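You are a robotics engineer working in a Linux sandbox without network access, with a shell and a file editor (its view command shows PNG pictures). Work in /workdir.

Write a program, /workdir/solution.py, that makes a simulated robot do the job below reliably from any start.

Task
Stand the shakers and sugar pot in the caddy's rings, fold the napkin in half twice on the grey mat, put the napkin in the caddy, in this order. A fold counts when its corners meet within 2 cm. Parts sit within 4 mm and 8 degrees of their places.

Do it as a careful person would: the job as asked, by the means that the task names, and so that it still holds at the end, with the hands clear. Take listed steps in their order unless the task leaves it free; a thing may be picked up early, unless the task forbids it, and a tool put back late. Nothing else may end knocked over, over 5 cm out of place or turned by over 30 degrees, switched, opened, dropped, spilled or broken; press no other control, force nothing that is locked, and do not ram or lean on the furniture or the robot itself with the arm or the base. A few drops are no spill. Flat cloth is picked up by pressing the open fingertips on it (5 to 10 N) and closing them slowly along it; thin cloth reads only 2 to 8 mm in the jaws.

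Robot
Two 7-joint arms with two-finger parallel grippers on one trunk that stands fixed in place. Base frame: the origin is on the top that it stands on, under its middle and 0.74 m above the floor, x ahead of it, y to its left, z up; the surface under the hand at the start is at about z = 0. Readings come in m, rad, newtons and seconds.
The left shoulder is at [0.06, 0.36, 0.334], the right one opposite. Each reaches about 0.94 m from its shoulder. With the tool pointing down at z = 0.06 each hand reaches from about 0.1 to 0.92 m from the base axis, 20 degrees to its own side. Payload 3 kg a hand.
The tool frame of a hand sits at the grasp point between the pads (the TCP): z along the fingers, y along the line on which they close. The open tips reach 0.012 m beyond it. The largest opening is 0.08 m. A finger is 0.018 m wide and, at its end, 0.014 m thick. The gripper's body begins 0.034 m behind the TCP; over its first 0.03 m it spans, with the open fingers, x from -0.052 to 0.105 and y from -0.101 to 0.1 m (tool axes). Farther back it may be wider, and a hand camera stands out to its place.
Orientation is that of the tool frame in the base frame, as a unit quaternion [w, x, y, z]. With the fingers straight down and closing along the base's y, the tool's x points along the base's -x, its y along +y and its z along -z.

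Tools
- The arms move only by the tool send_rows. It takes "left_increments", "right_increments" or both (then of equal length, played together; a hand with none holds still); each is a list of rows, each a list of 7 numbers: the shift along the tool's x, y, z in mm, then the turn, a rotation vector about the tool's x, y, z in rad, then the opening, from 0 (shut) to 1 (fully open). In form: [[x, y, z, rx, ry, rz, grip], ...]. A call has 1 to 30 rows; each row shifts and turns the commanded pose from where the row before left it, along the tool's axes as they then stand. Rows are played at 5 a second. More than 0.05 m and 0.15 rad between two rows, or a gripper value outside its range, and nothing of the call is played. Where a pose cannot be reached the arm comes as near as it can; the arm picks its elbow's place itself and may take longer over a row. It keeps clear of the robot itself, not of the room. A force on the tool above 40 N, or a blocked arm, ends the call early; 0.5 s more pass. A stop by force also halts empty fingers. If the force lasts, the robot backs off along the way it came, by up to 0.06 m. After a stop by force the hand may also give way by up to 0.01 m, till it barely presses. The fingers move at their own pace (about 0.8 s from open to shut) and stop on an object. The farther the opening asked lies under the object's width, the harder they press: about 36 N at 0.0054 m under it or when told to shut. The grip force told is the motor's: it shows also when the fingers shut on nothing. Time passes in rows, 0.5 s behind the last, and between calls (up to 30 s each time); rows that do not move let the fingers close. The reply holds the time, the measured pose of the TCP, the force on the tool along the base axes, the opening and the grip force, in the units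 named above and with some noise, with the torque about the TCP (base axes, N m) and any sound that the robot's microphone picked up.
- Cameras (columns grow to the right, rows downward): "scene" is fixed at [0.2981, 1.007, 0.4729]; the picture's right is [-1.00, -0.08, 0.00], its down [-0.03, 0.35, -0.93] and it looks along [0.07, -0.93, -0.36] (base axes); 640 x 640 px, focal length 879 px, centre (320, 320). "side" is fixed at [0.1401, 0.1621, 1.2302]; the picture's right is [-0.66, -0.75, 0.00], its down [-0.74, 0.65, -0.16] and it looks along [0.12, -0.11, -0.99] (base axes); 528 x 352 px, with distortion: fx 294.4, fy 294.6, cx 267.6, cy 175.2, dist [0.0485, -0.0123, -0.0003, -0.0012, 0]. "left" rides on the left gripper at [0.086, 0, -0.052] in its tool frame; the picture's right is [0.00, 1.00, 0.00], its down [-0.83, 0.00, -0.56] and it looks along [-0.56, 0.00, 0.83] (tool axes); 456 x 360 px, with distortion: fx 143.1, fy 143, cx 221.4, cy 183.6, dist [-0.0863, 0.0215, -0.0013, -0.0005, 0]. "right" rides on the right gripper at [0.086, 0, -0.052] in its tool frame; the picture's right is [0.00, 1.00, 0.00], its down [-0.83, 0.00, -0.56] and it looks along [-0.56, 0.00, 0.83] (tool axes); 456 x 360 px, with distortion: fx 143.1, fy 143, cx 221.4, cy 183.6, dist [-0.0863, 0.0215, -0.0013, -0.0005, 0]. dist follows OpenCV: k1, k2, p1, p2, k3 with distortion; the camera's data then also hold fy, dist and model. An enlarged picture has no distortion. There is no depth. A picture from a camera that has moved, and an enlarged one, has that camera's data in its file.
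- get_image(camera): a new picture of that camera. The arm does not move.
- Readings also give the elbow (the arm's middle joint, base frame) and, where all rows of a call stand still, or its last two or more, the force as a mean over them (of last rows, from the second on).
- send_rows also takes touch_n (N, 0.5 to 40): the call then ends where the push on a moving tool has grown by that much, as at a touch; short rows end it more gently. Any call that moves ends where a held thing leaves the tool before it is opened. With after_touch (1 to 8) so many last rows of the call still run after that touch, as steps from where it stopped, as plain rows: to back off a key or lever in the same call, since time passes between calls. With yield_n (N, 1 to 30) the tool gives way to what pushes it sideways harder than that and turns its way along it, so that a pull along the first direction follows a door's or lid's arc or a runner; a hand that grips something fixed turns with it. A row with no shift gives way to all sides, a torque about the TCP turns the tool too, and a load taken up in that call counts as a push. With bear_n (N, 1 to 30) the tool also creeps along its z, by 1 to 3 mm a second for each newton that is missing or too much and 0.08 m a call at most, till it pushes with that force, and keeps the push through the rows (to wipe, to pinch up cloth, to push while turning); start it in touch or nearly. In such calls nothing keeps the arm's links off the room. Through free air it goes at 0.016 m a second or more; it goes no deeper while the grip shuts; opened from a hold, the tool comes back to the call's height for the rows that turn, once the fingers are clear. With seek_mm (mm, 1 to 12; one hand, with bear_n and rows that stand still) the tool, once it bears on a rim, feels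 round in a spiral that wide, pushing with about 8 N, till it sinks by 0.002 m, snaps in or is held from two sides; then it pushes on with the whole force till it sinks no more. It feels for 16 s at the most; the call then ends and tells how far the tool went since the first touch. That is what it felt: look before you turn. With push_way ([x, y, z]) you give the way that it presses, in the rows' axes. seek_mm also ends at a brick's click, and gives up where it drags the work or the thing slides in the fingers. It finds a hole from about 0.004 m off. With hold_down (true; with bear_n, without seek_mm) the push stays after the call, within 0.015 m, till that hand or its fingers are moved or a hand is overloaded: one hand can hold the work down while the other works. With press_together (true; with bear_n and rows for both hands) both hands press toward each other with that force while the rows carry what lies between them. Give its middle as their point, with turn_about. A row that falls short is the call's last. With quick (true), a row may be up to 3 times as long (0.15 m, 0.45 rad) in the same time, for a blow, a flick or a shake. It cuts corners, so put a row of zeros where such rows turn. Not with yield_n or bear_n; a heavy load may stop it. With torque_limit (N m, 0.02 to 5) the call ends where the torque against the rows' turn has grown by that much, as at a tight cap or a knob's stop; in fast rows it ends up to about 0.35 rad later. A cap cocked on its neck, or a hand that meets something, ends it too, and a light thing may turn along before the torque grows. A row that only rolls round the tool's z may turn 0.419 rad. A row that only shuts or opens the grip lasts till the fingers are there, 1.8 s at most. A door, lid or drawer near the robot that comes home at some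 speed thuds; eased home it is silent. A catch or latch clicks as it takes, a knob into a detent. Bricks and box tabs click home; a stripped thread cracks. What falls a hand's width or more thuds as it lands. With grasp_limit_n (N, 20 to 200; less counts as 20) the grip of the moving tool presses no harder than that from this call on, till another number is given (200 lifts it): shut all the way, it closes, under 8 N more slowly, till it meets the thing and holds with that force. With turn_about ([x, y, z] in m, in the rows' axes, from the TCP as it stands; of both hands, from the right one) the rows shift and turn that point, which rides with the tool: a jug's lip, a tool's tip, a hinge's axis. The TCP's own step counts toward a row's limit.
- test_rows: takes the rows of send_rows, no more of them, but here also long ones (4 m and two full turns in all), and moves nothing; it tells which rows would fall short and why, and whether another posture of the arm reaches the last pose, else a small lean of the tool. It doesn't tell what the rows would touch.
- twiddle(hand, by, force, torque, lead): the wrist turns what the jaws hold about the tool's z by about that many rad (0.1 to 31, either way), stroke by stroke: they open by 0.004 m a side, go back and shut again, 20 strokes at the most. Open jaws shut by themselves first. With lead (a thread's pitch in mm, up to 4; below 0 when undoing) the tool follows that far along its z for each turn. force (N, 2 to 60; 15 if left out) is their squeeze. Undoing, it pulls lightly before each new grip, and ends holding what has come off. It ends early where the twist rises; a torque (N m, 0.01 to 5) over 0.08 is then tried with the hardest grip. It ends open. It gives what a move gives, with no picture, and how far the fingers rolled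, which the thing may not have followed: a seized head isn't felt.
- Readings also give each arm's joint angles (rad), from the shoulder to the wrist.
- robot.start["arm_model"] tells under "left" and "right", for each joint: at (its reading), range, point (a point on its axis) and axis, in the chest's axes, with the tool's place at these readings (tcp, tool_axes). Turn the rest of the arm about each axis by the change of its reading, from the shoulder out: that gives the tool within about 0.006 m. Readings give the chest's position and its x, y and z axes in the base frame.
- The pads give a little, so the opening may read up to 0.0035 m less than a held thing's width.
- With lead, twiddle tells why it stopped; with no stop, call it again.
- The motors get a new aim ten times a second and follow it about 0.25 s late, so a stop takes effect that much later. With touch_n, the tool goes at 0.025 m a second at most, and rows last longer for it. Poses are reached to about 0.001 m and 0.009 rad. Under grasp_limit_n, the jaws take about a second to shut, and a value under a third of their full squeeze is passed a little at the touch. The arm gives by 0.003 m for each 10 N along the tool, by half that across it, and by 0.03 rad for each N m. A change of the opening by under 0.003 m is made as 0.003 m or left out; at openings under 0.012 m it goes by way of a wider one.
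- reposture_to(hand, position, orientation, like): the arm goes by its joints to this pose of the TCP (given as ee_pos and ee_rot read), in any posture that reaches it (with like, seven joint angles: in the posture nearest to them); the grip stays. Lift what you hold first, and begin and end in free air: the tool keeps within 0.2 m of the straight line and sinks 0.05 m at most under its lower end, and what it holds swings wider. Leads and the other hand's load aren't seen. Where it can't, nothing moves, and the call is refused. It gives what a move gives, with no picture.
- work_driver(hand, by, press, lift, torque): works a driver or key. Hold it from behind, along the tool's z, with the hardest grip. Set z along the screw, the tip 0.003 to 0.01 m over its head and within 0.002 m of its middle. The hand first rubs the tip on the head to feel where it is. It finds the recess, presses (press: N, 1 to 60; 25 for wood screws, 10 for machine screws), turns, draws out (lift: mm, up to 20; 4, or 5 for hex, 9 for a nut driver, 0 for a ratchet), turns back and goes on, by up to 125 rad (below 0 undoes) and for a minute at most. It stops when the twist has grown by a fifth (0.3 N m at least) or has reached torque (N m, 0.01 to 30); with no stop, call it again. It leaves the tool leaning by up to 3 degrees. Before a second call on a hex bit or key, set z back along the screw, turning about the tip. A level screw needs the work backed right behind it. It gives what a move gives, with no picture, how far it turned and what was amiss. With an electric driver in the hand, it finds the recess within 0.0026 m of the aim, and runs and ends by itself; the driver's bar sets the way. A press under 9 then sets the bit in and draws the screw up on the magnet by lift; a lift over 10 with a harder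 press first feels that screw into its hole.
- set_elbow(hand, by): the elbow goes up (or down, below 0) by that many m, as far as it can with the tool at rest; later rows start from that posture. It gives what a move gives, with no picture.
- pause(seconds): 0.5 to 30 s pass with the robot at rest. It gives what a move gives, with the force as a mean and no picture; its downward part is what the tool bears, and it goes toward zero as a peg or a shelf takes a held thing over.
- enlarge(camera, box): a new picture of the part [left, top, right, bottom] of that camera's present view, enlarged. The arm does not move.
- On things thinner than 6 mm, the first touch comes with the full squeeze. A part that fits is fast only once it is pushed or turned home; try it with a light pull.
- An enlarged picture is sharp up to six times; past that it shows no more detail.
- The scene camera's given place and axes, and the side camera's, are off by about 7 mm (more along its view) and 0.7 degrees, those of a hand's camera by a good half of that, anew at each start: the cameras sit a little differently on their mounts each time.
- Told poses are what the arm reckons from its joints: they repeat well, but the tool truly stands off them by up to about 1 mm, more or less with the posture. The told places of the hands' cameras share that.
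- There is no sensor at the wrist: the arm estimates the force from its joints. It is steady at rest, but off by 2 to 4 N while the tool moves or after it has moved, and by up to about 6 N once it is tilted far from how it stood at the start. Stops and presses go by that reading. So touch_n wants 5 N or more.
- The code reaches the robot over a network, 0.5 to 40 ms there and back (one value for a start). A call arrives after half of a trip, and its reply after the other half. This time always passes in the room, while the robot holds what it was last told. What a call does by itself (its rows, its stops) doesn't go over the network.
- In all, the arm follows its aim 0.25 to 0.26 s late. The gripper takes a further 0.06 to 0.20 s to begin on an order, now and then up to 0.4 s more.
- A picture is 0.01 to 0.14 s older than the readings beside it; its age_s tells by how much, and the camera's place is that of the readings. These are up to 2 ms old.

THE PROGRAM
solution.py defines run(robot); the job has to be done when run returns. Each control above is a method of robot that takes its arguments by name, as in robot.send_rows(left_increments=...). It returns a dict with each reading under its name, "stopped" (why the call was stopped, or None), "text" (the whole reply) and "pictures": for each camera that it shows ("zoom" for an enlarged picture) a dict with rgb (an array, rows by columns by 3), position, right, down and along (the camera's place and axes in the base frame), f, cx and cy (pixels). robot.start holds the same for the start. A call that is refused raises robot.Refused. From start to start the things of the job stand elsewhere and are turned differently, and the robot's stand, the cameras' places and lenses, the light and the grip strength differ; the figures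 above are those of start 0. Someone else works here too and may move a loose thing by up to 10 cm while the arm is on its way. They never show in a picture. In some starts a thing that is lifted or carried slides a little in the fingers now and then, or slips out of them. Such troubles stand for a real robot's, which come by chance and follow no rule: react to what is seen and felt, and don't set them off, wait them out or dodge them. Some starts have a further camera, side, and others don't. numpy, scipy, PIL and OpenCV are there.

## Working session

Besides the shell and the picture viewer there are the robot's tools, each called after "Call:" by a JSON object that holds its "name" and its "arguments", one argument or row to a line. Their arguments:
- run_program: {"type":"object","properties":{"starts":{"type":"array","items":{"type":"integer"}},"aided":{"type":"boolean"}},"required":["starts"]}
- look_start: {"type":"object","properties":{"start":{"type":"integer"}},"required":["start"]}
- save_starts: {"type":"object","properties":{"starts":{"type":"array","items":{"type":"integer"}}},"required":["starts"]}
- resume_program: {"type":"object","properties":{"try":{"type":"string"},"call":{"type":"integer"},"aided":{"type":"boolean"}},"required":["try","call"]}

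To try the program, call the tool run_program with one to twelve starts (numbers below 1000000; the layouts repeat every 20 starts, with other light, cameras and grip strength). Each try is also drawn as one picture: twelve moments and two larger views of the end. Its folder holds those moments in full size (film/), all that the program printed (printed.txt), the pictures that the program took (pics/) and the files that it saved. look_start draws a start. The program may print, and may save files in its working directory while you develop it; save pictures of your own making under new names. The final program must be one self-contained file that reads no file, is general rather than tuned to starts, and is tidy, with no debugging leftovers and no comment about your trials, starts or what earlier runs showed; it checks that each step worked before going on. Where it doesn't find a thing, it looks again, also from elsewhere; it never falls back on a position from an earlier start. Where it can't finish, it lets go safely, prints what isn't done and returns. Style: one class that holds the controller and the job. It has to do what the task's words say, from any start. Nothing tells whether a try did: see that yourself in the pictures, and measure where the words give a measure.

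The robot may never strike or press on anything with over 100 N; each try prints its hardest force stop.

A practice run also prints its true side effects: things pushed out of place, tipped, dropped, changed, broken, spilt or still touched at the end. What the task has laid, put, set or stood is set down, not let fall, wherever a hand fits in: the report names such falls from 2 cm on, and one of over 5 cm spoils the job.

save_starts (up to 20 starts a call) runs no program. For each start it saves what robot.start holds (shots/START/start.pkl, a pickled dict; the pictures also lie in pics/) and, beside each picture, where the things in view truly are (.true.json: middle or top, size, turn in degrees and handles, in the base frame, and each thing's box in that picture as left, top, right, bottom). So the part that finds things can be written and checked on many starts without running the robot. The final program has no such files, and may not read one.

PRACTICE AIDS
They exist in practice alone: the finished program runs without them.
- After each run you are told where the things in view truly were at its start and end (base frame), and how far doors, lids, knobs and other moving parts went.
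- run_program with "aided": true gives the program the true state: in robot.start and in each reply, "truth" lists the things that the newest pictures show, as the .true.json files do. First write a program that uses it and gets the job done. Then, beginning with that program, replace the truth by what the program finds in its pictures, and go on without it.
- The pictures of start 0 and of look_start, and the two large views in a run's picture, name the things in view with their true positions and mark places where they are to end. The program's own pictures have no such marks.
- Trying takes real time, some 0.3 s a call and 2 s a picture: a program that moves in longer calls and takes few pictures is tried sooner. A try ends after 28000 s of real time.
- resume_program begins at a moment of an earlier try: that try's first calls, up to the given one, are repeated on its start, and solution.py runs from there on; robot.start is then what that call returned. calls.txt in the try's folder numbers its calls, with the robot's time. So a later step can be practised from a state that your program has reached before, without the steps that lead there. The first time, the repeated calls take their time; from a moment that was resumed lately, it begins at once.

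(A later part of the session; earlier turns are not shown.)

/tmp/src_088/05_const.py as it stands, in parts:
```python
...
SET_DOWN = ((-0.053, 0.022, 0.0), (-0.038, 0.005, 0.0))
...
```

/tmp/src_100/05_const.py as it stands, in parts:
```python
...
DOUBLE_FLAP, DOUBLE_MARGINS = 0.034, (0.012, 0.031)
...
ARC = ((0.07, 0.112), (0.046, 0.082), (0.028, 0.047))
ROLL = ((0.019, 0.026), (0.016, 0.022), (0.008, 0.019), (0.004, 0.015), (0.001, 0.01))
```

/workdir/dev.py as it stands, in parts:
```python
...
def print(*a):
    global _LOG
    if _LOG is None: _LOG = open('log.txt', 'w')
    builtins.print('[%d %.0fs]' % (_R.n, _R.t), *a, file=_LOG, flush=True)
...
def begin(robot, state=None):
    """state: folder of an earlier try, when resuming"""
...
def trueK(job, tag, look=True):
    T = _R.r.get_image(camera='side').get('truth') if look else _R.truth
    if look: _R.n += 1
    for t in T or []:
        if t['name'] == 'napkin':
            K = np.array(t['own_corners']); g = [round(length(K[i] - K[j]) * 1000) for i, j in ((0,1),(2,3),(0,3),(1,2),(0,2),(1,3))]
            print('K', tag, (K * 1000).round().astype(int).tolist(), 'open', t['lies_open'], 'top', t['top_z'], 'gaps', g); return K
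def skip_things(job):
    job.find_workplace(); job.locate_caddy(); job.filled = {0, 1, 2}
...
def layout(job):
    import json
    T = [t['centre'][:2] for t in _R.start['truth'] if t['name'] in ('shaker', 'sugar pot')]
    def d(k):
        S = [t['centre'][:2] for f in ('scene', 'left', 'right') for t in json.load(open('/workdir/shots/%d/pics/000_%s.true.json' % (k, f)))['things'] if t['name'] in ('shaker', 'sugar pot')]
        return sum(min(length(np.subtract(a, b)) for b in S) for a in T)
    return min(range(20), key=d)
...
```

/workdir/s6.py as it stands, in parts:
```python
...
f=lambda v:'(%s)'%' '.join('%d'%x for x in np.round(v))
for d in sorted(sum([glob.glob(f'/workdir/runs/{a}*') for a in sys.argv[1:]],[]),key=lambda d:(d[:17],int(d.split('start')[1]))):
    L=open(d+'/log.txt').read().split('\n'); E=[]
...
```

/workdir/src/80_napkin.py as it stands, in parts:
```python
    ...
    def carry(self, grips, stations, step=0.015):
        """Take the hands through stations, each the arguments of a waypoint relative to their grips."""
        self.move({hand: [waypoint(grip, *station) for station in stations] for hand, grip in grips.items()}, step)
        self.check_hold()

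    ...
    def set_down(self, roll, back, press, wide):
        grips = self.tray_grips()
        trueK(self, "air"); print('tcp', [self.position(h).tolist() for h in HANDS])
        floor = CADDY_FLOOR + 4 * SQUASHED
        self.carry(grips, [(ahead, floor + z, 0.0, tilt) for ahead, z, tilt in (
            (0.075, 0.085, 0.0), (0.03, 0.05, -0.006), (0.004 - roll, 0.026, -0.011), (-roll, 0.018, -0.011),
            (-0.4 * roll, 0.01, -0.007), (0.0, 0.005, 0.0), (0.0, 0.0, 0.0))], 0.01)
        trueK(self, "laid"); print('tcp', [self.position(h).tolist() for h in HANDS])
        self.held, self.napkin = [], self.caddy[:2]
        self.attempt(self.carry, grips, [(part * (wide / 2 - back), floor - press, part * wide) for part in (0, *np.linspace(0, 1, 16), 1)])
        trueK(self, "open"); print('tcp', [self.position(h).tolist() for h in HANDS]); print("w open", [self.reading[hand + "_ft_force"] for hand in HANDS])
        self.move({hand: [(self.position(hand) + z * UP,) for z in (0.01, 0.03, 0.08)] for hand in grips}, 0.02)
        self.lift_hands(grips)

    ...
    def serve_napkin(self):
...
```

View /workdir/v/m.png

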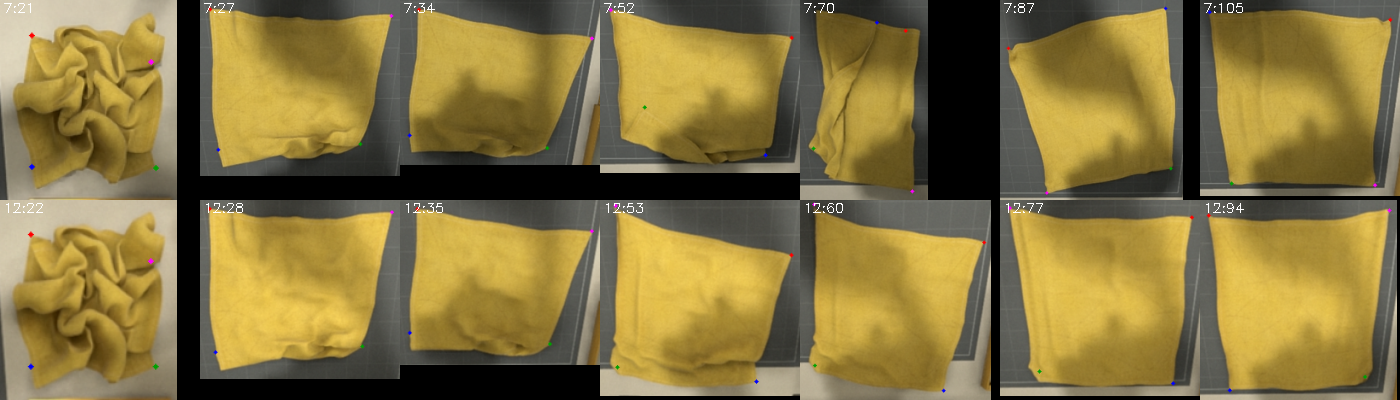

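Call:
{"name": "run_program", "arguments": {
  "starts": [0,2,3,4,5,6,7,8,9,10,11,12],
  "aided": true
}}

```text
start 0: the program ran to its end; ended at 263 s after 124 calls; force stops 0; side effects: none; picture: runs/104_start0/film.png
truly, at the start (base frame, m): shaker middle [0.137, 0.21, 0.037], turned 102.0 degrees; shaker middle [0.464, 0.287, 0.037], turned 108.0 degrees; sugar pot middle [0.249, 0.316, 0.037], turned 91.0 degrees; napkin middle [0.276, 0.108, 0.014], its own corners [[0.219, 0.187, 0.001], [0.19, 0.031, 0.001], [0.351, 0.022, 0.001], [0.353, 0.205, 0.001]], 30% lying open; grey mat top [0.4, -0.285, 0.0], turned 90.0 degrees; caddy top [0.575, 0.125, 0.005], turned 90.0 degrees; caddy middle [0.544, 0.125, 0.013], turned 90.0 degrees
truly, at the end (base frame, m): shaker middle [0.137, 0.21, 0.037], turned 102.0 degrees; shaker middle [0.464, 0.287, 0.037], turned 108.0 degrees; sugar pot middle [0.249, 0.316, 0.037], turned 91.0 degrees; napkin middle [0.578, 0.136, 0.014], its own corners [[0.523, 0.039, 0.012], [0.512, 0.056, 0.006], [0.596, 0.072, 0.013], [0.584, 0.08, 0.019]], 19% lying open; grey mat top [0.4, -0.285, 0.0], turned 90.0 degrees; caddy top [0.575, 0.125, 0.005], turned 90.0 degrees; caddy middle [0.544, 0.125, 0.013], turned 90.0 degrees

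start 2: the program ran to its end; ended at 263 s after 123 calls; force stops 0; side effects: none; picture: runs/104_start2/film.png
truly, at the start (base frame, m): shaker middle [0.093, 0.122, 0.037], turned 121.0 degrees; shaker middle [0.362, 0.236, 0.037], turned 91.0 degrees; sugar pot middle [0.284, 0.255, 0.037], turned 125.0 degrees; napkin middle [0.276, 0.108, 0.014], its own corners [[0.219, 0.187, 0.001], [0.19, 0.031, 0.001], [0.351, 0.022, 0.001], [0.353, 0.205, 0.001]], 30% lying open; grey mat top [0.4, -0.285, 0.0], turned 90.0 degrees; caddy top [0.575, 0.125, 0.005], turned 90.0 degrees; caddy middle [0.544, 0.125, 0.013], turned 90.0 degrees
truly, at the end (base frame, m): shaker middle [0.093, 0.122, 0.037], turned 121.0 degrees; shaker middle [0.362, 0.236, 0.037], turned 91.0 degrees; sugar pot middle [0.284, 0.255, 0.037], turned 125.0 degrees; napkin middle [0.585, 0.131, 0.012], its own corners [[0.528, 0.047, 0.006], [0.518, 0.063, 0.006], [0.519, 0.052, 0.006], [0.528, 0.046, 0.007]], 20% lying open; grey mat top [0.4, -0.285, 0.0], turned 90.0 degrees; caddy top [0.575, 0.125, 0.005], turned 90.0 degrees; caddy middle [0.544, 0.125, 0.013], turned 90.0 degrees

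start 3: the program ran to its end; ended at 262 s after 124 calls; force stops 0; side effects: none; picture: runs/104_start3/film.png
truly, at the start (base frame, m): shaker middle [0.132, 0.166, 0.037], turned 78.0 degrees; shaker middle [0.346, 0.255, 0.037], turned 122.0 degrees; sugar pot middle [0.369, 0.358, 0.037], turned 122.0 degrees; napkin middle [0.276, 0.108, 0.014], its own corners [[0.219, 0.187, 0.001], [0.19, 0.031, 0.001], [0.351, 0.022, 0.001], [0.353, 0.205, 0.001]], 30% lying open; grey mat top [0.4, -0.285, 0.0], turned 90.0 degrees; caddy top [0.575, 0.125, 0.005], turned 90.0 degrees; caddy middle [0.544, 0.125, 0.013], turned 90.0 degrees
truly, at the end (base frame, m): shaker middle [0.132, 0.166, 0.037], turned 78.0 degrees; shaker middle [0.346, 0.255, 0.037], turned 122.0 degrees; sugar pot middle [0.369, 0.358, 0.037], turned 122.0 degrees; napkin middle [0.577, 0.128, 0.012], its own corners [[0.537, 0.051, 0.006], [0.512, 0.073, 0.007], [0.531, 0.042, 0.006], [0.533, 0.039, 0.006]], 20% lying open; grey mat top [0.4, -0.285, 0.0], turned 90.0 degrees; caddy top [0.575, 0.125, 0.005], turned 90.0 degrees; caddy middle [0.544, 0.125, 0.013], turned 90.0 degrees

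start 4: the program ran to its end; ended at 263 s after 125 calls; force stops 0; side effects: none; picture: runs/104_start4/film.png
truly, at the start (base frame, m): shaker middle [0.144, 0.21, 0.037], turned 123.0 degrees; shaker middle [0.272, 0.238, 0.037], turned 83.0 degrees; sugar pot middle [0.324, 0.335, 0.037], turned 128.0 degrees; napkin middle [0.276, 0.108, 0.014], its own corners [[0.219, 0.187, 0.001], [0.19, 0.031, 0.001], [0.351, 0.022, 0.001], [0.353, 0.205, 0.001]], 30% lying open; grey mat top [0.4, -0.285, 0.0], turned 90.0 degrees; caddy top [0.575, 0.125, 0.005], turned 90.0 degrees; caddy middle [0.544, 0.125, 0.013], turned 90.0 degrees
truly, at the end (base frame, m): shaker middle [0.144, 0.21, 0.037], turned 123.0 degrees; shaker middle [0.272, 0.238, 0.037], turned 83.0 degrees; sugar pot middle [0.324, 0.335, 0.037], turned 128.0 degrees; napkin middle [0.581, 0.131, 0.013], its own corners [[0.532, 0.048, 0.006], [0.528, 0.06, 0.006], [0.517, 0.05, 0.006], [0.526, 0.058, 0.013]], 19% lying open; grey mat top [0.4, -0.285, 0.0], turned 90.0 degrees; caddy top [0.575, 0.125, 0.005], turned 90.0 degrees; caddy middle [0.544, 0.125, 0.013], turned 90.0 degrees

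start 5: the program ran to its end; ended at 257 s after 124 calls; force stops 0; side effects: none; picture: runs/104_start5/film.png
truly, at the start (base frame, m): shaker middle [0.239, 0.242, 0.037], turned 112.0 degrees; shaker middle [0.349, 0.246, 0.037], turned 105.0 degrees; sugar pot middle [0.331, 0.344, 0.037], turned 70.0 degrees; napkin middle [0.276, 0.108, 0.014], its own corners [[0.219, 0.187, 0.001], [0.19, 0.031, 0.001], [0.351, 0.022, 0.001], [0.353, 0.205, 0.001]], 30% lying open; grey mat top [0.4, -0.285, 0.0], turned 90.0 degrees; caddy top [0.575, 0.125, 0.005], turned 90.0 degrees; caddy middle [0.544, 0.125, 0.013], turned 90.0 degrees
truly, at the end (base frame, m): shaker middle [0.239, 0.242, 0.037], turned 112.0 degrees; shaker middle [0.349, 0.246, 0.037], turned 105.0 degrees; sugar pot middle [0.331, 0.344, 0.037], turned 70.0 degrees; napkin middle [0.579, 0.126, 0.013], its own corners [[0.528, 0.043, 0.006], [0.526, 0.061, 0.006], [0.527, 0.043, 0.007], [0.53, 0.04, 0.007]], 19% lying open; grey mat top [0.4, -0.285, 0.0], turned 90.0 degrees; caddy top [0.575, 0.125, 0.005], turned 90.0 degrees; caddy middle [0.544, 0.125, 0.013], turned 90.0 degrees

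start 6: the program ran to its end; ended at 258 s after 123 calls; force stops 1, the hardest at 40 N; side effects: none; picture: runs/104_start6/film.png
truly, at the start (base frame, m): shaker middle [0.125, 0.162, 0.037], turned 93.0 degrees; shaker middle [0.314, 0.233, 0.037], turned 103.0 degrees; sugar pot middle [0.402, 0.348, 0.037], turned 111.0 degrees; napkin middle [0.276, 0.108, 0.014], its own corners [[0.219, 0.187, 0.001], [0.19, 0.031, 0.001], [0.351, 0.022, 0.001], [0.353, 0.205, 0.001]], 30% lying open; grey mat top [0.4, -0.285, 0.0], turned 90.0 degrees; caddy top [0.575, 0.125, 0.005], turned 90.0 degrees; caddy middle [0.544, 0.125, 0.013], turned 90.0 degrees
truly, at the end (base frame, m): shaker middle [0.125, 0.162, 0.037], turned 93.0 degrees; shaker middle [0.314, 0.233, 0.037], turned 103.0 degrees; sugar pot middle [0.402, 0.348, 0.037], turned 111.0 degrees; napkin middle [0.568, 0.1, 0.017], its own corners [[0.537, 0.012, 0.067], [0.522, 0.013, 0.057], [0.518, 0.05, 0.006], [0.54, 0.073, 0.014]], 19% lying open; grey mat top [0.4, -0.285, 0.0], turned 90.0 degrees; caddy top [0.575, 0.125, 0.005], turned 90.0 degrees; caddy middle [0.544, 0.125, 0.013], turned 90.0 degrees

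start 7: the program ran to its end; ended at 261 s after 123 calls; force stops 0; side effects: none; picture: runs/104_start7/film.png
truly, at the start (base frame, m): shaker middle [0.125, 0.198, 0.037], turned 65.0 degrees; shaker middle [0.417, 0.291, 0.037], turned 123.0 degrees; sugar pot middle [0.284, 0.267, 0.037], turned 100.0 degrees; napkin middle [0.276, 0.108, 0.014], its own corners [[0.219, 0.187, 0.001], [0.19, 0.031, 0.001], [0.351, 0.022, 0.001], [0.353, 0.205, 0.001]], 30% lying open; grey mat top [0.4, -0.285, 0.0], turned 90.0 degrees; caddy top [0.575, 0.125, 0.005], turned 90.0 degrees; caddy middle [0.544, 0.125, 0.013], turned 90.0 degrees
truly, at the end (base frame, m): shaker middle [0.125, 0.198, 0.037], turned 65.0 degrees; shaker middle [0.417, 0.291, 0.037], turned 123.0 degrees; sugar pot middle [0.284, 0.267, 0.037], turned 100.0 degrees; napkin middle [0.576, 0.129, 0.012], its own corners [[0.543, 0.048, 0.006], [0.518, 0.064, 0.006], [0.519, 0.047, 0.006], [0.53, 0.045, 0.007]], 20% lying open; grey mat top [0.4, -0.285, 0.0], turned 90.0 degrees; caddy top [0.575, 0.125, 0.005], turned 90.0 degrees; caddy middle [0.544, 0.125, 0.013], turned 90.0 degrees

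start 8: the program ran to its end; ended at 256 s after 124 calls; force stops 0; side effects: none; picture: runs/104_start8/film.png
truly, at the start (base frame, m): shaker middle [0.129, 0.158, 0.037], turned 82.0 degrees; shaker middle [0.294, 0.255, 0.037], turned 126.0 degrees; sugar pot middle [0.411, 0.356, 0.037], turned 107.0 degrees; napkin middle [0.276, 0.108, 0.014], its own corners [[0.219, 0.187, 0.001], [0.19, 0.031, 0.001], [0.351, 0.022, 0.001], [0.353, 0.205, 0.001]], 30% lying open; grey mat top [0.4, -0.285, 0.0], turned 90.0 degrees; caddy top [0.575, 0.125, 0.005], turned 90.0 degrees; caddy middle [0.544, 0.125, 0.013], turned 90.0 degrees
truly, at the end (base frame, m): shaker middle [0.129, 0.158, 0.037], turned 82.0 degrees; shaker middle [0.294, 0.255, 0.037], turned 126.0 degrees; sugar pot middle [0.411, 0.356, 0.037], turned 107.0 degrees; napkin middle [0.584, 0.129, 0.013], its own corners [[0.514, 0.052, 0.006], [0.523, 0.063, 0.007], [0.517, 0.048, 0.009], [0.528, 0.045, 0.008]], 20% lying open; grey mat top [0.4, -0.285, 0.0], turned 90.0 degrees; caddy top [0.575, 0.125, 0.005], turned 90.0 degrees; caddy middle [0.544, 0.125, 0.013], turned 90.0 degrees

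start 9: the program ran to its end; ended at 259 s after 124 calls; force stops 0; side effects: none; picture: runs/104_start9/film.png
truly, at the start (base frame, m): shaker middle [0.17, 0.244, 0.037], turned 77.0 degrees; shaker middle [0.234, 0.257, 0.037], turned 87.0 degrees; sugar pot middle [0.266, 0.326, 0.037], turned 115.0 degrees; napkin middle [0.276, 0.108, 0.014], its own corners [[0.219, 0.187, 0.001], [0.19, 0.031, 0.001], [0.351, 0.022, 0.001], [0.353, 0.205, 0.001]], 30% lying open; grey mat top [0.4, -0.285, 0.0], turned 90.0 degrees; caddy top [0.575, 0.125, 0.005], turned 90.0 degrees; caddy middle [0.544, 0.125, 0.013], turned 90.0 degrees
truly, at the end (base frame, m): shaker middle [0.17, 0.244, 0.037], turned 77.0 degrees; shaker middle [0.234, 0.257, 0.037], turned 87.0 degrees; sugar pot middle [0.266, 0.326, 0.037], turned 115.0 degrees; napkin middle [0.574, 0.132, 0.014], its own corners [[0.514, 0.059, 0.007], [0.52, 0.074, 0.015], [0.52, 0.054, 0.01], [0.528, 0.048, 0.007]], 19% lying open; grey mat top [0.4, -0.285, 0.0], turned 90.0 degrees; caddy top [0.575, 0.125, 0.005], turned 90.0 degrees; caddy middle [0.544, 0.125, 0.013], turned 90.0 degrees

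start 10: the program ran to its end; ended at 264 s after 125 calls; force stops 0; side effects: none; picture: runs/104_start10/film.png
truly, at the start (base frame, m): shaker middle [0.123, 0.161, 0.037], turned 78.0 degrees; shaker middle [0.363, 0.246, 0.037], turned 99.0 degrees; sugar pot middle [0.377, 0.341, 0.037], turned 104.0 degrees; napkin middle [0.276, 0.108, 0.014], its own corners [[0.219, 0.187, 0.001], [0.19, 0.031, 0.001], [0.351, 0.022, 0.001], [0.353, 0.205, 0.001]], 30% lying open; grey mat top [0.4, -0.285, 0.0], turned 90.0 degrees; caddy top [0.575, 0.125, 0.005], turned 90.0 degrees; caddy middle [0.544, 0.125, 0.013], turned 90.0 degrees
truly, at the end (base frame, m): shaker middle [0.123, 0.161, 0.037], turned 78.0 degrees; shaker middle [0.363, 0.246, 0.037], turned 99.0 degrees; sugar pot middle [0.377, 0.341, 0.037], turned 104.0 degrees; napkin middle [0.579, 0.131, 0.011], its own corners [[0.524, 0.047, 0.006], [0.518, 0.062, 0.006], [0.523, 0.048, 0.006], [0.531, 0.044, 0.011]], 21% lying open; grey mat top [0.4, -0.285, 0.0], turned 90.0 degrees; caddy top [0.575, 0.125, 0.005], turned 90.0 degrees; caddy middle [0.544, 0.125, 0.013], turned 90.0 degrees

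start 11: the program ran to its end; ended at 259 s after 124 calls; force stops 0; side effects: none; picture: runs/104_start11/film.png
truly, at the start (base frame, m): shaker middle [0.244, 0.311, 0.037], turned 69.0 degrees; shaker middle [0.311, 0.247, 0.037], turned 105.0 degrees; sugar pot middle [0.321, 0.332, 0.037], turned 118.0 degrees; napkin middle [0.276, 0.108, 0.014], its own corners [[0.219, 0.187, 0.001], [0.19, 0.031, 0.001], [0.351, 0.022, 0.001], [0.353, 0.205, 0.001]], 30% lying open; grey mat top [0.4, -0.285, 0.0], turned 90.0 degrees; caddy top [0.575, 0.125, 0.005], turned 90.0 degrees; caddy middle [0.544, 0.125, 0.013], turned 90.0 degrees
truly, at the end (base frame, m): shaker middle [0.244, 0.311, 0.037], turned 69.0 degrees; shaker middle [0.311, 0.247, 0.037], turned 105.0 degrees; sugar pot middle [0.321, 0.332, 0.037], turned 118.0 degrees; napkin middle [0.574, 0.126, 0.013], its own corners [[0.527, 0.048, 0.009], [0.523, 0.068, 0.006], [0.523, 0.045, 0.011], [0.524, 0.04, 0.011]], 19% lying open; grey mat top [0.4, -0.285, 0.0], turned 90.0 degrees; caddy top [0.575, 0.125, 0.005], turned 90.0 degrees; caddy middle [0.544, 0.125, 0.013], turned 90.0 degrees

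start 12: the program ran to its end; ended at 258 s after 125 calls; force stops 0; side effects: none; picture: runs/104_start12/film.png
truly, at the start (base frame, m): shaker middle [0.131, 0.253, 0.037], turned 100.0 degrees; shaker middle [0.294, 0.264, 0.037], turned 99.0 degrees; sugar pot middle [0.385, 0.342, 0.037], turned 108.0 degrees; napkin middle [0.276, 0.108, 0.014], its own corners [[0.219, 0.187, 0.001], [0.19, 0.031, 0.001], [0.351, 0.022, 0.001], [0.353, 0.205, 0.001]], 30% lying open; grey mat top [0.4, -0.285, 0.0], turned 90.0 degrees; caddy top [0.575, 0.125, 0.005], turned 90.0 degrees; caddy middle [0.544, 0.125, 0.013], turned 90.0 degrees
truly, at the end (base frame, m): shaker middle [0.131, 0.253, 0.037], turned 100.0 degrees; shaker middle [0.294, 0.264, 0.037], turned 99.0 degrees; sugar pot middle [0.385, 0.342, 0.037], turned 108.0 degrees; napkin middle [0.581, 0.123, 0.013], its own corners [[0.526, 0.052, 0.006], [0.521, 0.065, 0.006], [0.517, 0.048, 0.007], [0.526, 0.048, 0.01]], 20% lying open; grey mat top [0.4, -0.285, 0.0], turned 90.0 degrees; caddy top [0.575, 0.125, 0.005], turned 90.0 degrees; caddy middle [0.544, 0.125, 0.013], turned 90.0 degrees
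```

```bash
cd /workdir; python3 st.py 104; python3 s5.py 104 | grep -v aim
```

```text
0 0 0: n4 F1(3 9 -3)(0 -1 3) |(2 11 -3)(80 44 1)(54 52 -5) 91 |(-11 17 -6)(73 33 1)(61 41 7) 85
2 1 0: n4 F1(3 7 -3)(-1 -3 4) |(2 11 1)(-2 0 7)(6 -3 4) 14 |(-10 16 0)(-9 5 0)(0 -1 1) 19
3 0 1: n4 F1(3 11 -5)(-1 -2 2) |(3 15 0)(9 -2 4)(17 -5 2) 24 |(-25 22 1)(-6 -9 0)(-4 -12 0) 39
4 1 1: n4 F1(2 7 -4)(-5 -13 7) |(0 11 1)(-10 5 0)(2 16 14) 21 |(-4 12 0)(-15 2 0)(-6 10 7) 15
5 0 2: n4 F1(3 11 -3)(0 0 2) |(2 14 1)(1 -1 4)(8 -1 4) 16 |(-2 18 0)(-1 0 1)(2 -3 1) 21
6 1 2: n4 F1(4 8 -1)(0 -2 2) |(3 9 -3)(-38 119 -7)(-18 112 20) 125 |(-15 1 -10)(-19 38 -61)(3 61 -53) 80 T1  stopped in row 4 (right hand): the force on the tool passed
7 0 0: n4 F1(2 9 -5)(-1 -3 4) |(0 13 0)(-5 1 4)(5 2 3) 13 |(-25 16 0)(-24 -1 0)(-13 -3 1) 29
8 1 0: n4 F1(3 8 -4)(-2 -4 4) |(1 13 1)(-4 1 6)(4 2 6) 13 |(9 11 1)(3 -4 3)(14 -7 2) 18
9 0 1: n4 F1(3 13 -5)(0 2 0) |(2 17 0)(3 1 4)(11 -4 0) 22 |(6 15 8)(6 -5 3)(14 -11 0) 28
10 1 1: n4 F1(0 11 -4)(-4 -8 6) |(-2 15 1)(-3 5 6)(11 5 13) 20 |(-6 15 0)(-1 1 0)(7 -3 5) 22
11 0 2: n4 F1(2 14 -6)(0 1 1) |(0 19 0)(4 0 3)(11 -3 1) 24 |(-4 20 -3)(-4 -3 2)(-3 -8 2) 28
12 1 2: n4 F1(1 11 -2)(2 -6 7) |(-1 15 0)(-4 0 3)(10 6 10) 17 |(-5 13 0)(-9 -4 1)(0 -4 4) 18
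    mid:(-1 -4 10) lai:(-1 -7 5)(38 -3 18)(38 0 16) fre:(-3 -7 2)(2 -3 19)(10 0 19) smo:(1 -9 9)(82 39 4)(55 44 4) see:(5 -8 9)(85 36 10)(59 44 4)
    mid:(-5 -4 11) lai:(-2 -9 5)(37 -5 17)(38 -1 15) fre:(-3 -10 1)(-6 -9 9)(10 -7 19) smo:(-2 -10 1)(-4 -9 9)(4 -12 5) see:(0 -7 1)(-2 -7 8)(6 -10 5)
    mid:(-2 -5 12) lai:(-15 -4 7)(38 -3 18)(40 0 16) fre:(-17 -5 6)(-5 -8 14)(9 -6 22) smo:(-14 -4 4)(-5 -7 8)(3 -9 6) see:(-11 -4 4)(-2 -6 8)(6 -9 6)
    mid:(-1 -4 11) lai:(-3 -8 3)(22 -3 35)(28 12 14) fre:(-3 -8 1)(-13 -3 1)(11 12 19) smo:(-1 -6 1)(-11 -2 1)(2 11 16) see:(1 -4 1)(-9 1 1)(3 12 15)
    mid:(-3 -6 11) lai:(-5 -8 5)(39 -3 20)(40 1 18) fre:(-7 -9 1)(-4 -10 8)(7 -9 17) smo:(-4 -9 1)(-3 -10 5)(3 -9 5) see:(-2 -6 1)(-1 -7 5)(6 -7 5)
    mid:(1 -3 10) lai:(-6 -5 5)(38 -4 17)(38 0 15) fre:(-7 -5 2)(-1 -3 15)(10 0 18) smo:(-2 -5 8)(-40 114 1)(-18 106 29) see:(0 -2 8)(-38 117 1)(-18 110 28)
    mid:(0 -3 12) lai:(0 -6 6)(38 -1 19)(38 3 16) fre:(-1 -8 2)(-5 -6 10)(12 -2 20) smo:(0 -7 2)(-4 -6 7)(6 -5 5) see:(3 -5 2)(-2 -4 6)(8 -3 5)
    mid:(-2 -4 11) lai:(-2 -8 5)(35 -5 15)(35 0 12) fre:(-2 -9 2)(-5 -9 9)(12 -4 19) smo:(-1 -8 2)(-4 -8 8)(6 -6 12) see:(2 -7 1)(-2 -6 7)(6 -5 7)
    mid:(-1 -6 12) lai:(-7 -8 10)(36 -4 21)(42 -1 19) fre:(-9 -10 4)(-6 -9 8)(1 -11 8) smo:(-6 -9 2)(-3 -8 7)(5 -12 4) see:(-4 -6 2)(-1 -5 6)(7 -10 2)
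    mid:(2 -6 9) lai:(-3 -7 5)(40 0 21)(32 3 8) fre:(-5 -8 5)(-8 -2 11)(14 3 21) smo:(-4 -6 4)(-7 -1 9)(9 1 19) see:(-1 -4 3)(-4 1 9)(10 1 16)
    mid:(-1 -7 12) lai:(-7 -10 6)(34 -7 22)(41 -3 19) fre:(-8 -10 4)(-4 -11 9)(4 -13 12) smo:(-5 -10 3)(-1 -10 7)(5 -13 5) see:(-3 -8 3)(1 -8 6)(8 -11 4)
    mid:(1 -4 10) lai:(-5 -7 5)(45 -1 17)(42 6 15) fre:(-5 -7 1)(-9 -7 5)(10 2 18) smo:(-4 -5 1)(-9 -5 5)(6 1 11) see:(-1 -4 1)(-5 -4 4)(9 2 11)
```

```bash
cd /workdir; for s in 0 6 7; do echo == $s; awk '/K seen1/{f=1} /K seen2/{f=0} f' runs/104_start$s/log.txt | grep -v "pic \|tcp\|KEEP" | sed 's/np.float64//g' | cut -c1-190 | tail -9; done; python3 rv.py 3 400 seen2:0 104_start0 104_start6 104_start7; python3 s4.py 104_start6 104_start3 104_start7 104_start8
```

```text
== 0
[85 173s] w pinch [0.0023, 0.0038]
[86 173s] K held [[246, -293, 11], [250, -284, 8], [556, -268, 21], [557, -265, 18]] open 0.46 top 0.037 gaps [10, 4, 312, 307, 311, 308]
[88 177s] K mid [[409, -285, 10], [413, -275, 8], [570, -269, 123], [571, -266, 120]] open 0.29 top 0.14 gaps [11, 4, 197, 195, 197, 194]
[88 177s] w at [ 415. -130.] [ 410. -281.]
[91 182s] K laid [[409, -288, 5], [411, -275, 6], [448, -284, 18], [448, -281, 16]] open 0.25 top 0.035 gaps [13, 4, 41, 40, 41, 39]
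[93 184s] K free [[407, -288, 2], [409, -275, 4], [412, -284, 19], [420, -281, 19]] open 0.25 top 0.064 gaps [13, 9, 23, 18, 18, 20]
[94 189s] w pin [((0.0198), 2.9, 0.187), ((0.0198), 5.5, 0.148)]
[96 190s] K smoothed [[411, -290, 9], [414, -280, 5], [492, -242, 4], [465, -237, 4]] open 0.26 top 0.025 gaps [11, 27, 76, 87, 94, 67]
[98 198s] w pin [((0.0182), 9.4, 0.199)]
== 6
[85 175s] w pinch [0.0025, 0.0034]
[86 175s] K held [[248, -295, 10], [252, -287, 9], [560, -267, 20], [560, -264, 17]] open 0.46 top 0.034 gaps [9, 4, 314, 309, 313, 309]
[88 179s] K mid [[414, -283, 10], [418, -275, 10], [569, -270, 121], [571, -266, 118]] open 0.28 top 0.138 gaps [9, 5, 191, 187, 191, 187]
[88 179s] w at [ 412. -129.] [ 413. -280.]
[91 183s] K laid [[407, -285, 5], [410, -275, 6], [451, -284, 17], [451, -280, 15]] open 0.25 top 0.034 gaps [10, 4, 45, 43, 46, 42]
[93 185s] K free [[406, -285, 2], [409, -274, 5], [412, -283, 15], [423, -280, 18]] open 0.25 top 0.061 gaps [12, 12, 24, 14, 14, 20]
[94 190s] w pin [((0.0199), 3.5, 0.164), ((0.0199), 4.3, 0.145)]
[96 192s] K smoothed [[411, -285, 8], [414, -276, 5], [373, -166, 1], [395, -174, 29]] open 0.32 top 0.029 gaps [10, 36, 114, 117, 125, 106]
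[98 198s] w pin [((0.0168), 5.1, 0.237)]
== 7
[85 176s] w pinch [0.0075, 0.0042]
[86 176s] K held [[248, -300, 12], [250, -292, 7], [556, -271, 19], [555, -266, 17]] open 0.46 top 0.033 gaps [10, 5, 309, 307, 309, 306]
[88 180s] K mid [[416, -286, 12], [418, -277, 7], [571, -271, 122], [571, -266, 120]] open 0.29 top 0.135 gaps [10, 5, 190, 191, 191, 191]
[88 180s] w at [ 414. -131.] [ 416. -283.]
[91 185s] K laid [[416, -289, 6], [417, -276, 6], [454, -284, 19], [454, -280, 16]] open 0.25 top 0.031 gaps [13, 5, 40, 40, 40, 39]
[93 187s] K free [[415, -291, 2], [415, -277, 2], [411, -289, 10], [428, -285, 20]] open 0.27 top 0.025 gaps [14, 20, 23, 15, 9, 24]
[94 192s] w pin [((0.0201), 4.0, 0.173), ((0.0195), 0.4, 0.166)]
[96 194s] K smoothed [[416, -290, 2], [417, -276, 2], [412, -289, 7], [422, -288, 5]] open 0.27 top 0.022 gaps [14, 10, 7, 15, 6, 13]
[98 201s] w pin [((0.0172), 3.4, 0.218)]
104_start3  press [((16.9), 5.2, 0.4), ((16.8), 14.7, 10.0)]  w pinch [8.5, 3.7]
   aimed (-18 -18 4) (-15 -3 4) (-9 -20 8) (-1 -23 6) 24
   held  (-34 -11 1) (-35 9 3) (-19 -18 1) (-10 -20 2) 38
   air   (-15 -8 -51) (-26 15 -42) (-15 -16 -32) (-8 -19 -25) 42
   laid  (-21 -11 5) (-40 8 10) (-22 -18 11) (-12 -20 9) 39
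   open  (-42 -10 5) (-66 12 6) (-45 -16 5) (-47 -20 6) 38
   seen2 (-42 -10 6) (-67 12 7) (-48 -20 6) (-46 -22 6) 39
104_start6  press [((16.8), 8.4, 0.8), ((16.8), 11.6, 0.7)]  w pinch [3.1, 7.3]
   aimed (9 -124 8) (12 -115 5) (-29 -5 1) (-9 -12 28) 125
   held  (-50 -90 8) (-48 -73 16) (-32 0 1) (3 8 20) 112
   air   (-27 -98 -40) (20 -84 -13) (-29 -14 -26) (-1 8 -6) 114
   laid  (-8 -68 64) (-26 -55 57) (-27 -16 6) (-1 6 23) 84
   open  (-13 -61 67) (-30 -52 58) (-32 -15 6) (-4 10 18) 86
   seen2 (-18 -50 67) (-33 -49 57) (-37 -12 6) (-15 11 14) 80
104_start7  press [((17.4), 11.0, 0.4), ((16.7), 7.0, 0.1)]  w pinch [6.2, 7.3]
   aimed (-12 -18 2) (-12 -5 2) (-17 -17 6) (-7 -16 5) 13
   held  (-19 -17 2) (-24 -2 2) (-21 -15 2) (-10 -16 4) 19
   air   (-14 -10 -46) (-14 3 -39) (-19 -11 -34) (-11 -13 -25) 21
   laid  (-11 -13 5) (-29 2 6) (-26 -14 7) (-15 -15 7) 23
   open  (-33 -12 5) (-59 2 5) (-60 -14 5) (-51 -15 7) 29
   seen2 (-33 -12 6) (-58 4 6) (-57 -13 6) (-46 -15 7) 29
104_start8  press [((16.4), 7.0, 0.3), ((16.8), 12.1, 0.1)]  w pinch [6.6, 7.8]
   aimed (-15 -20 1) (-14 -7 2) (-19 -19 7) (-11 -18 7) 13
   held  (-24 -17 2) (-25 -3 2) (-22 -16 3) (-12 -17 4) 19
   air   (-18 -6 -52) (-15 2 -38) (-14 -12 -36) (-11 -16 -26) 28
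   laid  (-38 -8 6) (-28 4 7) (-25 -12 6) (-15 -14 7) 23
   open  (-64 -9 6) (-56 5 6) (-61 -12 6) (-50 -15 7) 20
   seen2 (-64 -8 6) (-55 3 7) (-61 -12 9) (-50 -15 8) 18
```

View /workdir/v/m.png

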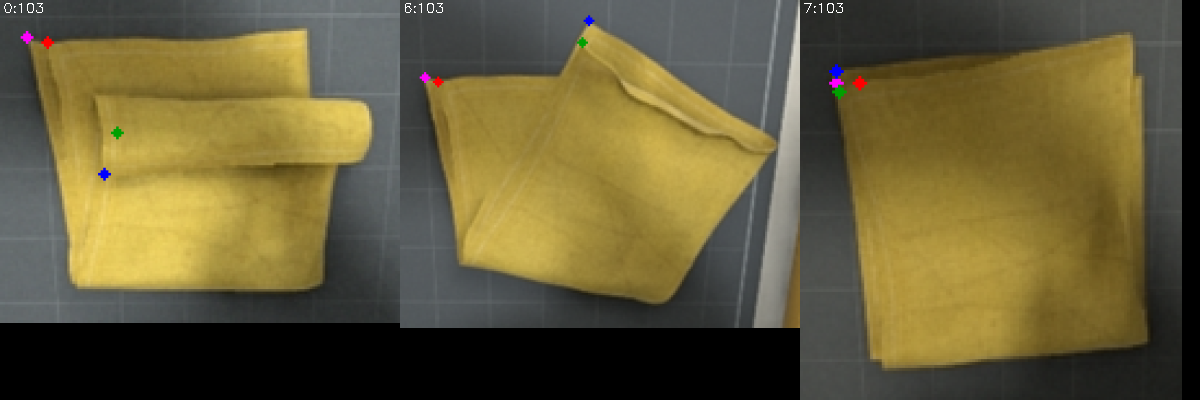

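```bash
cd /workdir; cat > s7.py <<'E'
# s7.py runs: fold 2 pinch: aim offsets, widths, top after release, spread
import sys,glob,re,ast,numpy as np
for d in sorted(sum([glob.glob(f'/workdir/runs/{a}*') for a in sys.argv[1:]],[]),key=lambda d:(d[:17],int(d.split('start')[1]))):
    t=open(d+'/log.txt').read()
    if 'K seen2' not in t: continue
    a=t.index('K seen1'); b=t.index('K seen2'); s=t[a:b+200]
    w=[np.round(np.array(ast.literal_eval(x))*1000,1).tolist() for x in re.findall(r'w pinch (.*)',s)]
    K=np.array(ast.literal_eval(re.findall(r'K seen2 (\[\[.*\]\])',s)[0]))
    print(d[14:],w,'top',re.findall(r'K (?:seen1|held|free).* top (\S+)',s),[round(float(x)*1000) for l in re.findall(r'aim left (.*)',s) for x in l.split() if x!='None'],'%d'%np.linalg.norm(K[:,None]-K,axis=2).max())
E
python3 s7.py 098 101 104; python3 rv.py 4 330 aimed:1:2 104_start0 104_start6 104_start7 104_start8 104_start2 104_start3 104_start4 104_start5
```

```text
098_start0 [[2.3, 2.4]] top ['0.02', '0.042', '0.036'] [5, -2] 25
098_start2 [[7.0, 3.8]] top ['0.017', '0.042', '0.029'] [5, -1] 33
098_start3 [[3.4, 2.9]] top ['0.026', '0.042', '0.033'] [-3, -7] 29
098_start4 [[3.1, 3.1]] top ['0.018', '0.043', '0.031'] [7, -5] 10
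098_start5 [[2.5, 2.4]] top ['0.021', '0.034', '0.029'] [0, 0] 23
098_start6 [[2.8, 2.5]] top ['0.019', '0.038', '0.041'] [5, -1] 22
098_start7 [[6.5, 3.4]] top ['0.017', '0.035', '0.035'] [4, -3] 25
098_start8 [[3.3, 2.4]] top ['0.017', '0.036', '0.036'] [12, -9] 172
098_start10 [[2.6, 2.6]] top ['0.018', '0.05', '0.022'] [5, -1] 25
098_start11 [[2.7, 2.7]] top ['0.019', '0.037', '0.022'] [5, -7] 31
098_start12 [[8.4, 4.3]] top ['0.021', '0.033', '0.027'] [1, 1] 14
101_start0 [[8.3, 7.0]] top ['0.024', '0.043', '0.03'] [5, 2] 28
101_start2 [[2.7, 3.2]] top ['0.017', '0.038', '0.036'] [-1, 1] 34
101_start3 [[10.0, 3.7]] top ['0.016', '0.029', '0.027'] [0, -6] 24
101_start4 [[2.4, 4.4]] top ['0.016', '0.035', '0.029'] [2, 0] 19
101_start5 [[2.3, 3.2]] top ['0.024', '0.038', '0.048'] [-1, -1] 22
101_start6 [[2.5, 2.5]] top ['0.022', '0.037', '0.025'] [7, -3] 19
101_start7 [[2.6, 3.9]] top ['0.024', '0.043', '0.031'] [1, 0] 24
101_start8 [[2.7, 4.2]] top ['0.019', '0.044', '0.037'] [3, 0] 23
101_start9 [[6.0, 3.4]] top ['0.016', '0.031', '0.026'] [2, -8] 25
101_start10 [[7.6, 2.6]] top ['0.016', '0.038', '0.031'] [3, -2] 25
101_start11 [[2.4, 11.1]] top ['0.018', '0.038', '0.029'] [3, -4] 198
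101_start12 [[2.4, 3.8]] top ['0.019', '0.042', '0.028'] [0, 0] 21
104_start0 [[2.3, 3.8]] top ['0.02', '0.037', '0.064'] [4, -9] 91
104_start2 [[8.4, 4.1]] top ['0.019', '0.034', '0.024'] [3, -9] 14
104_start3 [[8.9, 3.9]] top ['0.017', '0.032', '0.024'] [3, -8] 24
104_start4 [[2.4, 2.0]] top ['0.017', '0.038', '0.044'] [2, -2] 21
104_start5 [[2.6, 3.7]] top ['0.019', '0.035', '0.022'] [3, -9] 16
104_start6 [[2.5, 3.4]] top ['0.017', '0.034', '0.061'] [0, -12] 125
104_start7 [[7.5, 4.2]] top ['0.018', '0.033', '0.025'] [2, -9] 13
104_start8 [[2.4, 3.6]] top ['0.019', '0.036', '0.026'] [3, -9] 13
104_start9 [[8.4, 3.3]] top ['0.015', '0.029', '0.023'] [4, 1] 22
104_start10 [[2.6, 3.0]] top ['0.019', '0.035', '0.027'] [8, -5] 20
104_start11 [[2.7, 3.9]] top ['0.019', '0.034', '0.023'] [5, -7] 24
104_start12 [[2.4, 7.4]] top ['0.021', '0.038', '0.029'] [7, -9] 17
```

View /workdir/v/m.png

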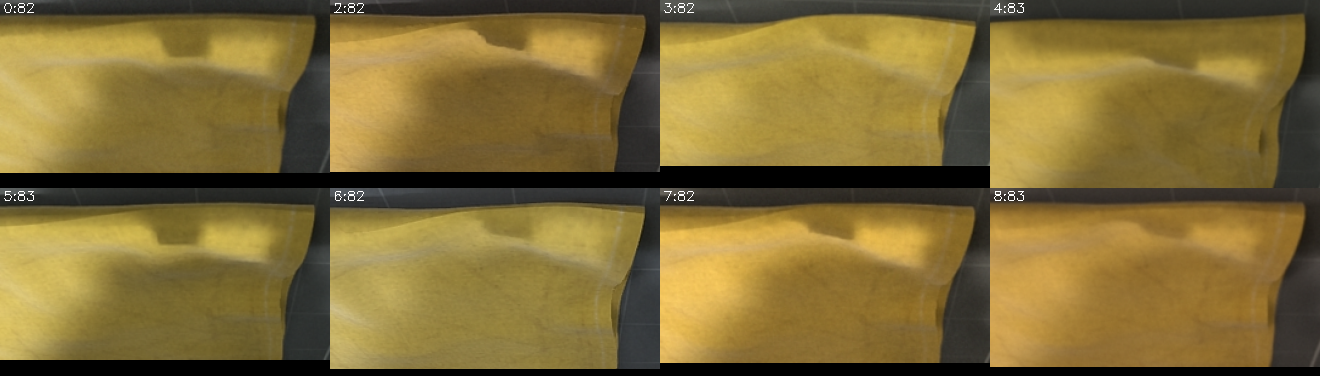

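```bash
cd /workdir; python3 - <<'E'
s=open('src/80_napkin.py').read()
a=s.index("        self.carry(grips, [(ahead, floor + z, 0.0, tilt) for ahead, z, tilt in (")
b=s.index('        trueK(self, "laid"); print(\'tcp\'')
s=s[:a]+"        self.carry(grips, [(ahead, floor + z, 0.0, tilt) for ahead, z, tilt in roll], 0.01)\n"+s[b:]
open('src/80_napkin.py','w').write(s)
E
cat > e.py <<'E'
PICS = False; LAST = 3
@guarded
def run(robot):
    global FOLD_MARGINS, DOUBLE_FLAP, DOUBLE_MARGINS, TRANSFER, BIAS1, BIAS2, PIN, SET_DOWN, LANDING, SPEED, SLIDE, DRAG_MARGIN
    job = begin(robot); k = [0, 2, 3, 4, 5, 6, 7, 8, 9, 10, 11, 12].index(layout(job))
    BIAS1 = {"left": (.022, -.005), "right": (0.0, 0.001)}; BIAS2 = {"left": (.013, .001), "right": (.011, -.001)}
    FOLD_MARGINS = (.04, .04); PIN = .0015; DOUBLE_FLAP = .036; DOUBLE_MARGINS = (.022, .031)
    MID = ((.115, .10), (.085, .07), (.058, .043), (.036, .026), (.026, .022), (.016, .019), (.007, .015), (.001, .01))
    LANDING = {2: MID, 4: ARC + ROLL}
    SPEED = .0045; SLIDE, DRAG_MARGIN = 1, .025
    R = [((.075, .085, 0), (.03, .05, -.006), (-.006, .026, -.011), (-.01, .018, -.011), (-.004, .01, -.007), (0, .005, 0), (0, 0, 0)),
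         ((.06, .085, 0), (.015, .06, -.006), (-.02, .045, -.011), (-.022, .038, -.011), (-.012, .024, -.011), (-.004, .012, -.008), (0, .005, -.002), (0, 0, 0)),
         ((.06, .085, 0), (.015, .06, -.006), (-.008, .045, -.011), (-.009, .035, -.011), (-.006, .022, -.011), (-.003, .012, -.008), (0, .005, -.002), (0, 0, 0))]
    TRANSFER = (.018, .022, .005, .08); SET_DOWN = (R[k % 3], .015, .002); print("VAR", k % 3)
    skip_things(job); job.serve_napkin()
E
sh mk.sh; python3 sv.py 4 190 0 104_start0 104_start2 104_start3 104_start4 101_start0 101_start3 101_start5 101_start9
```

```text
(no output)
```

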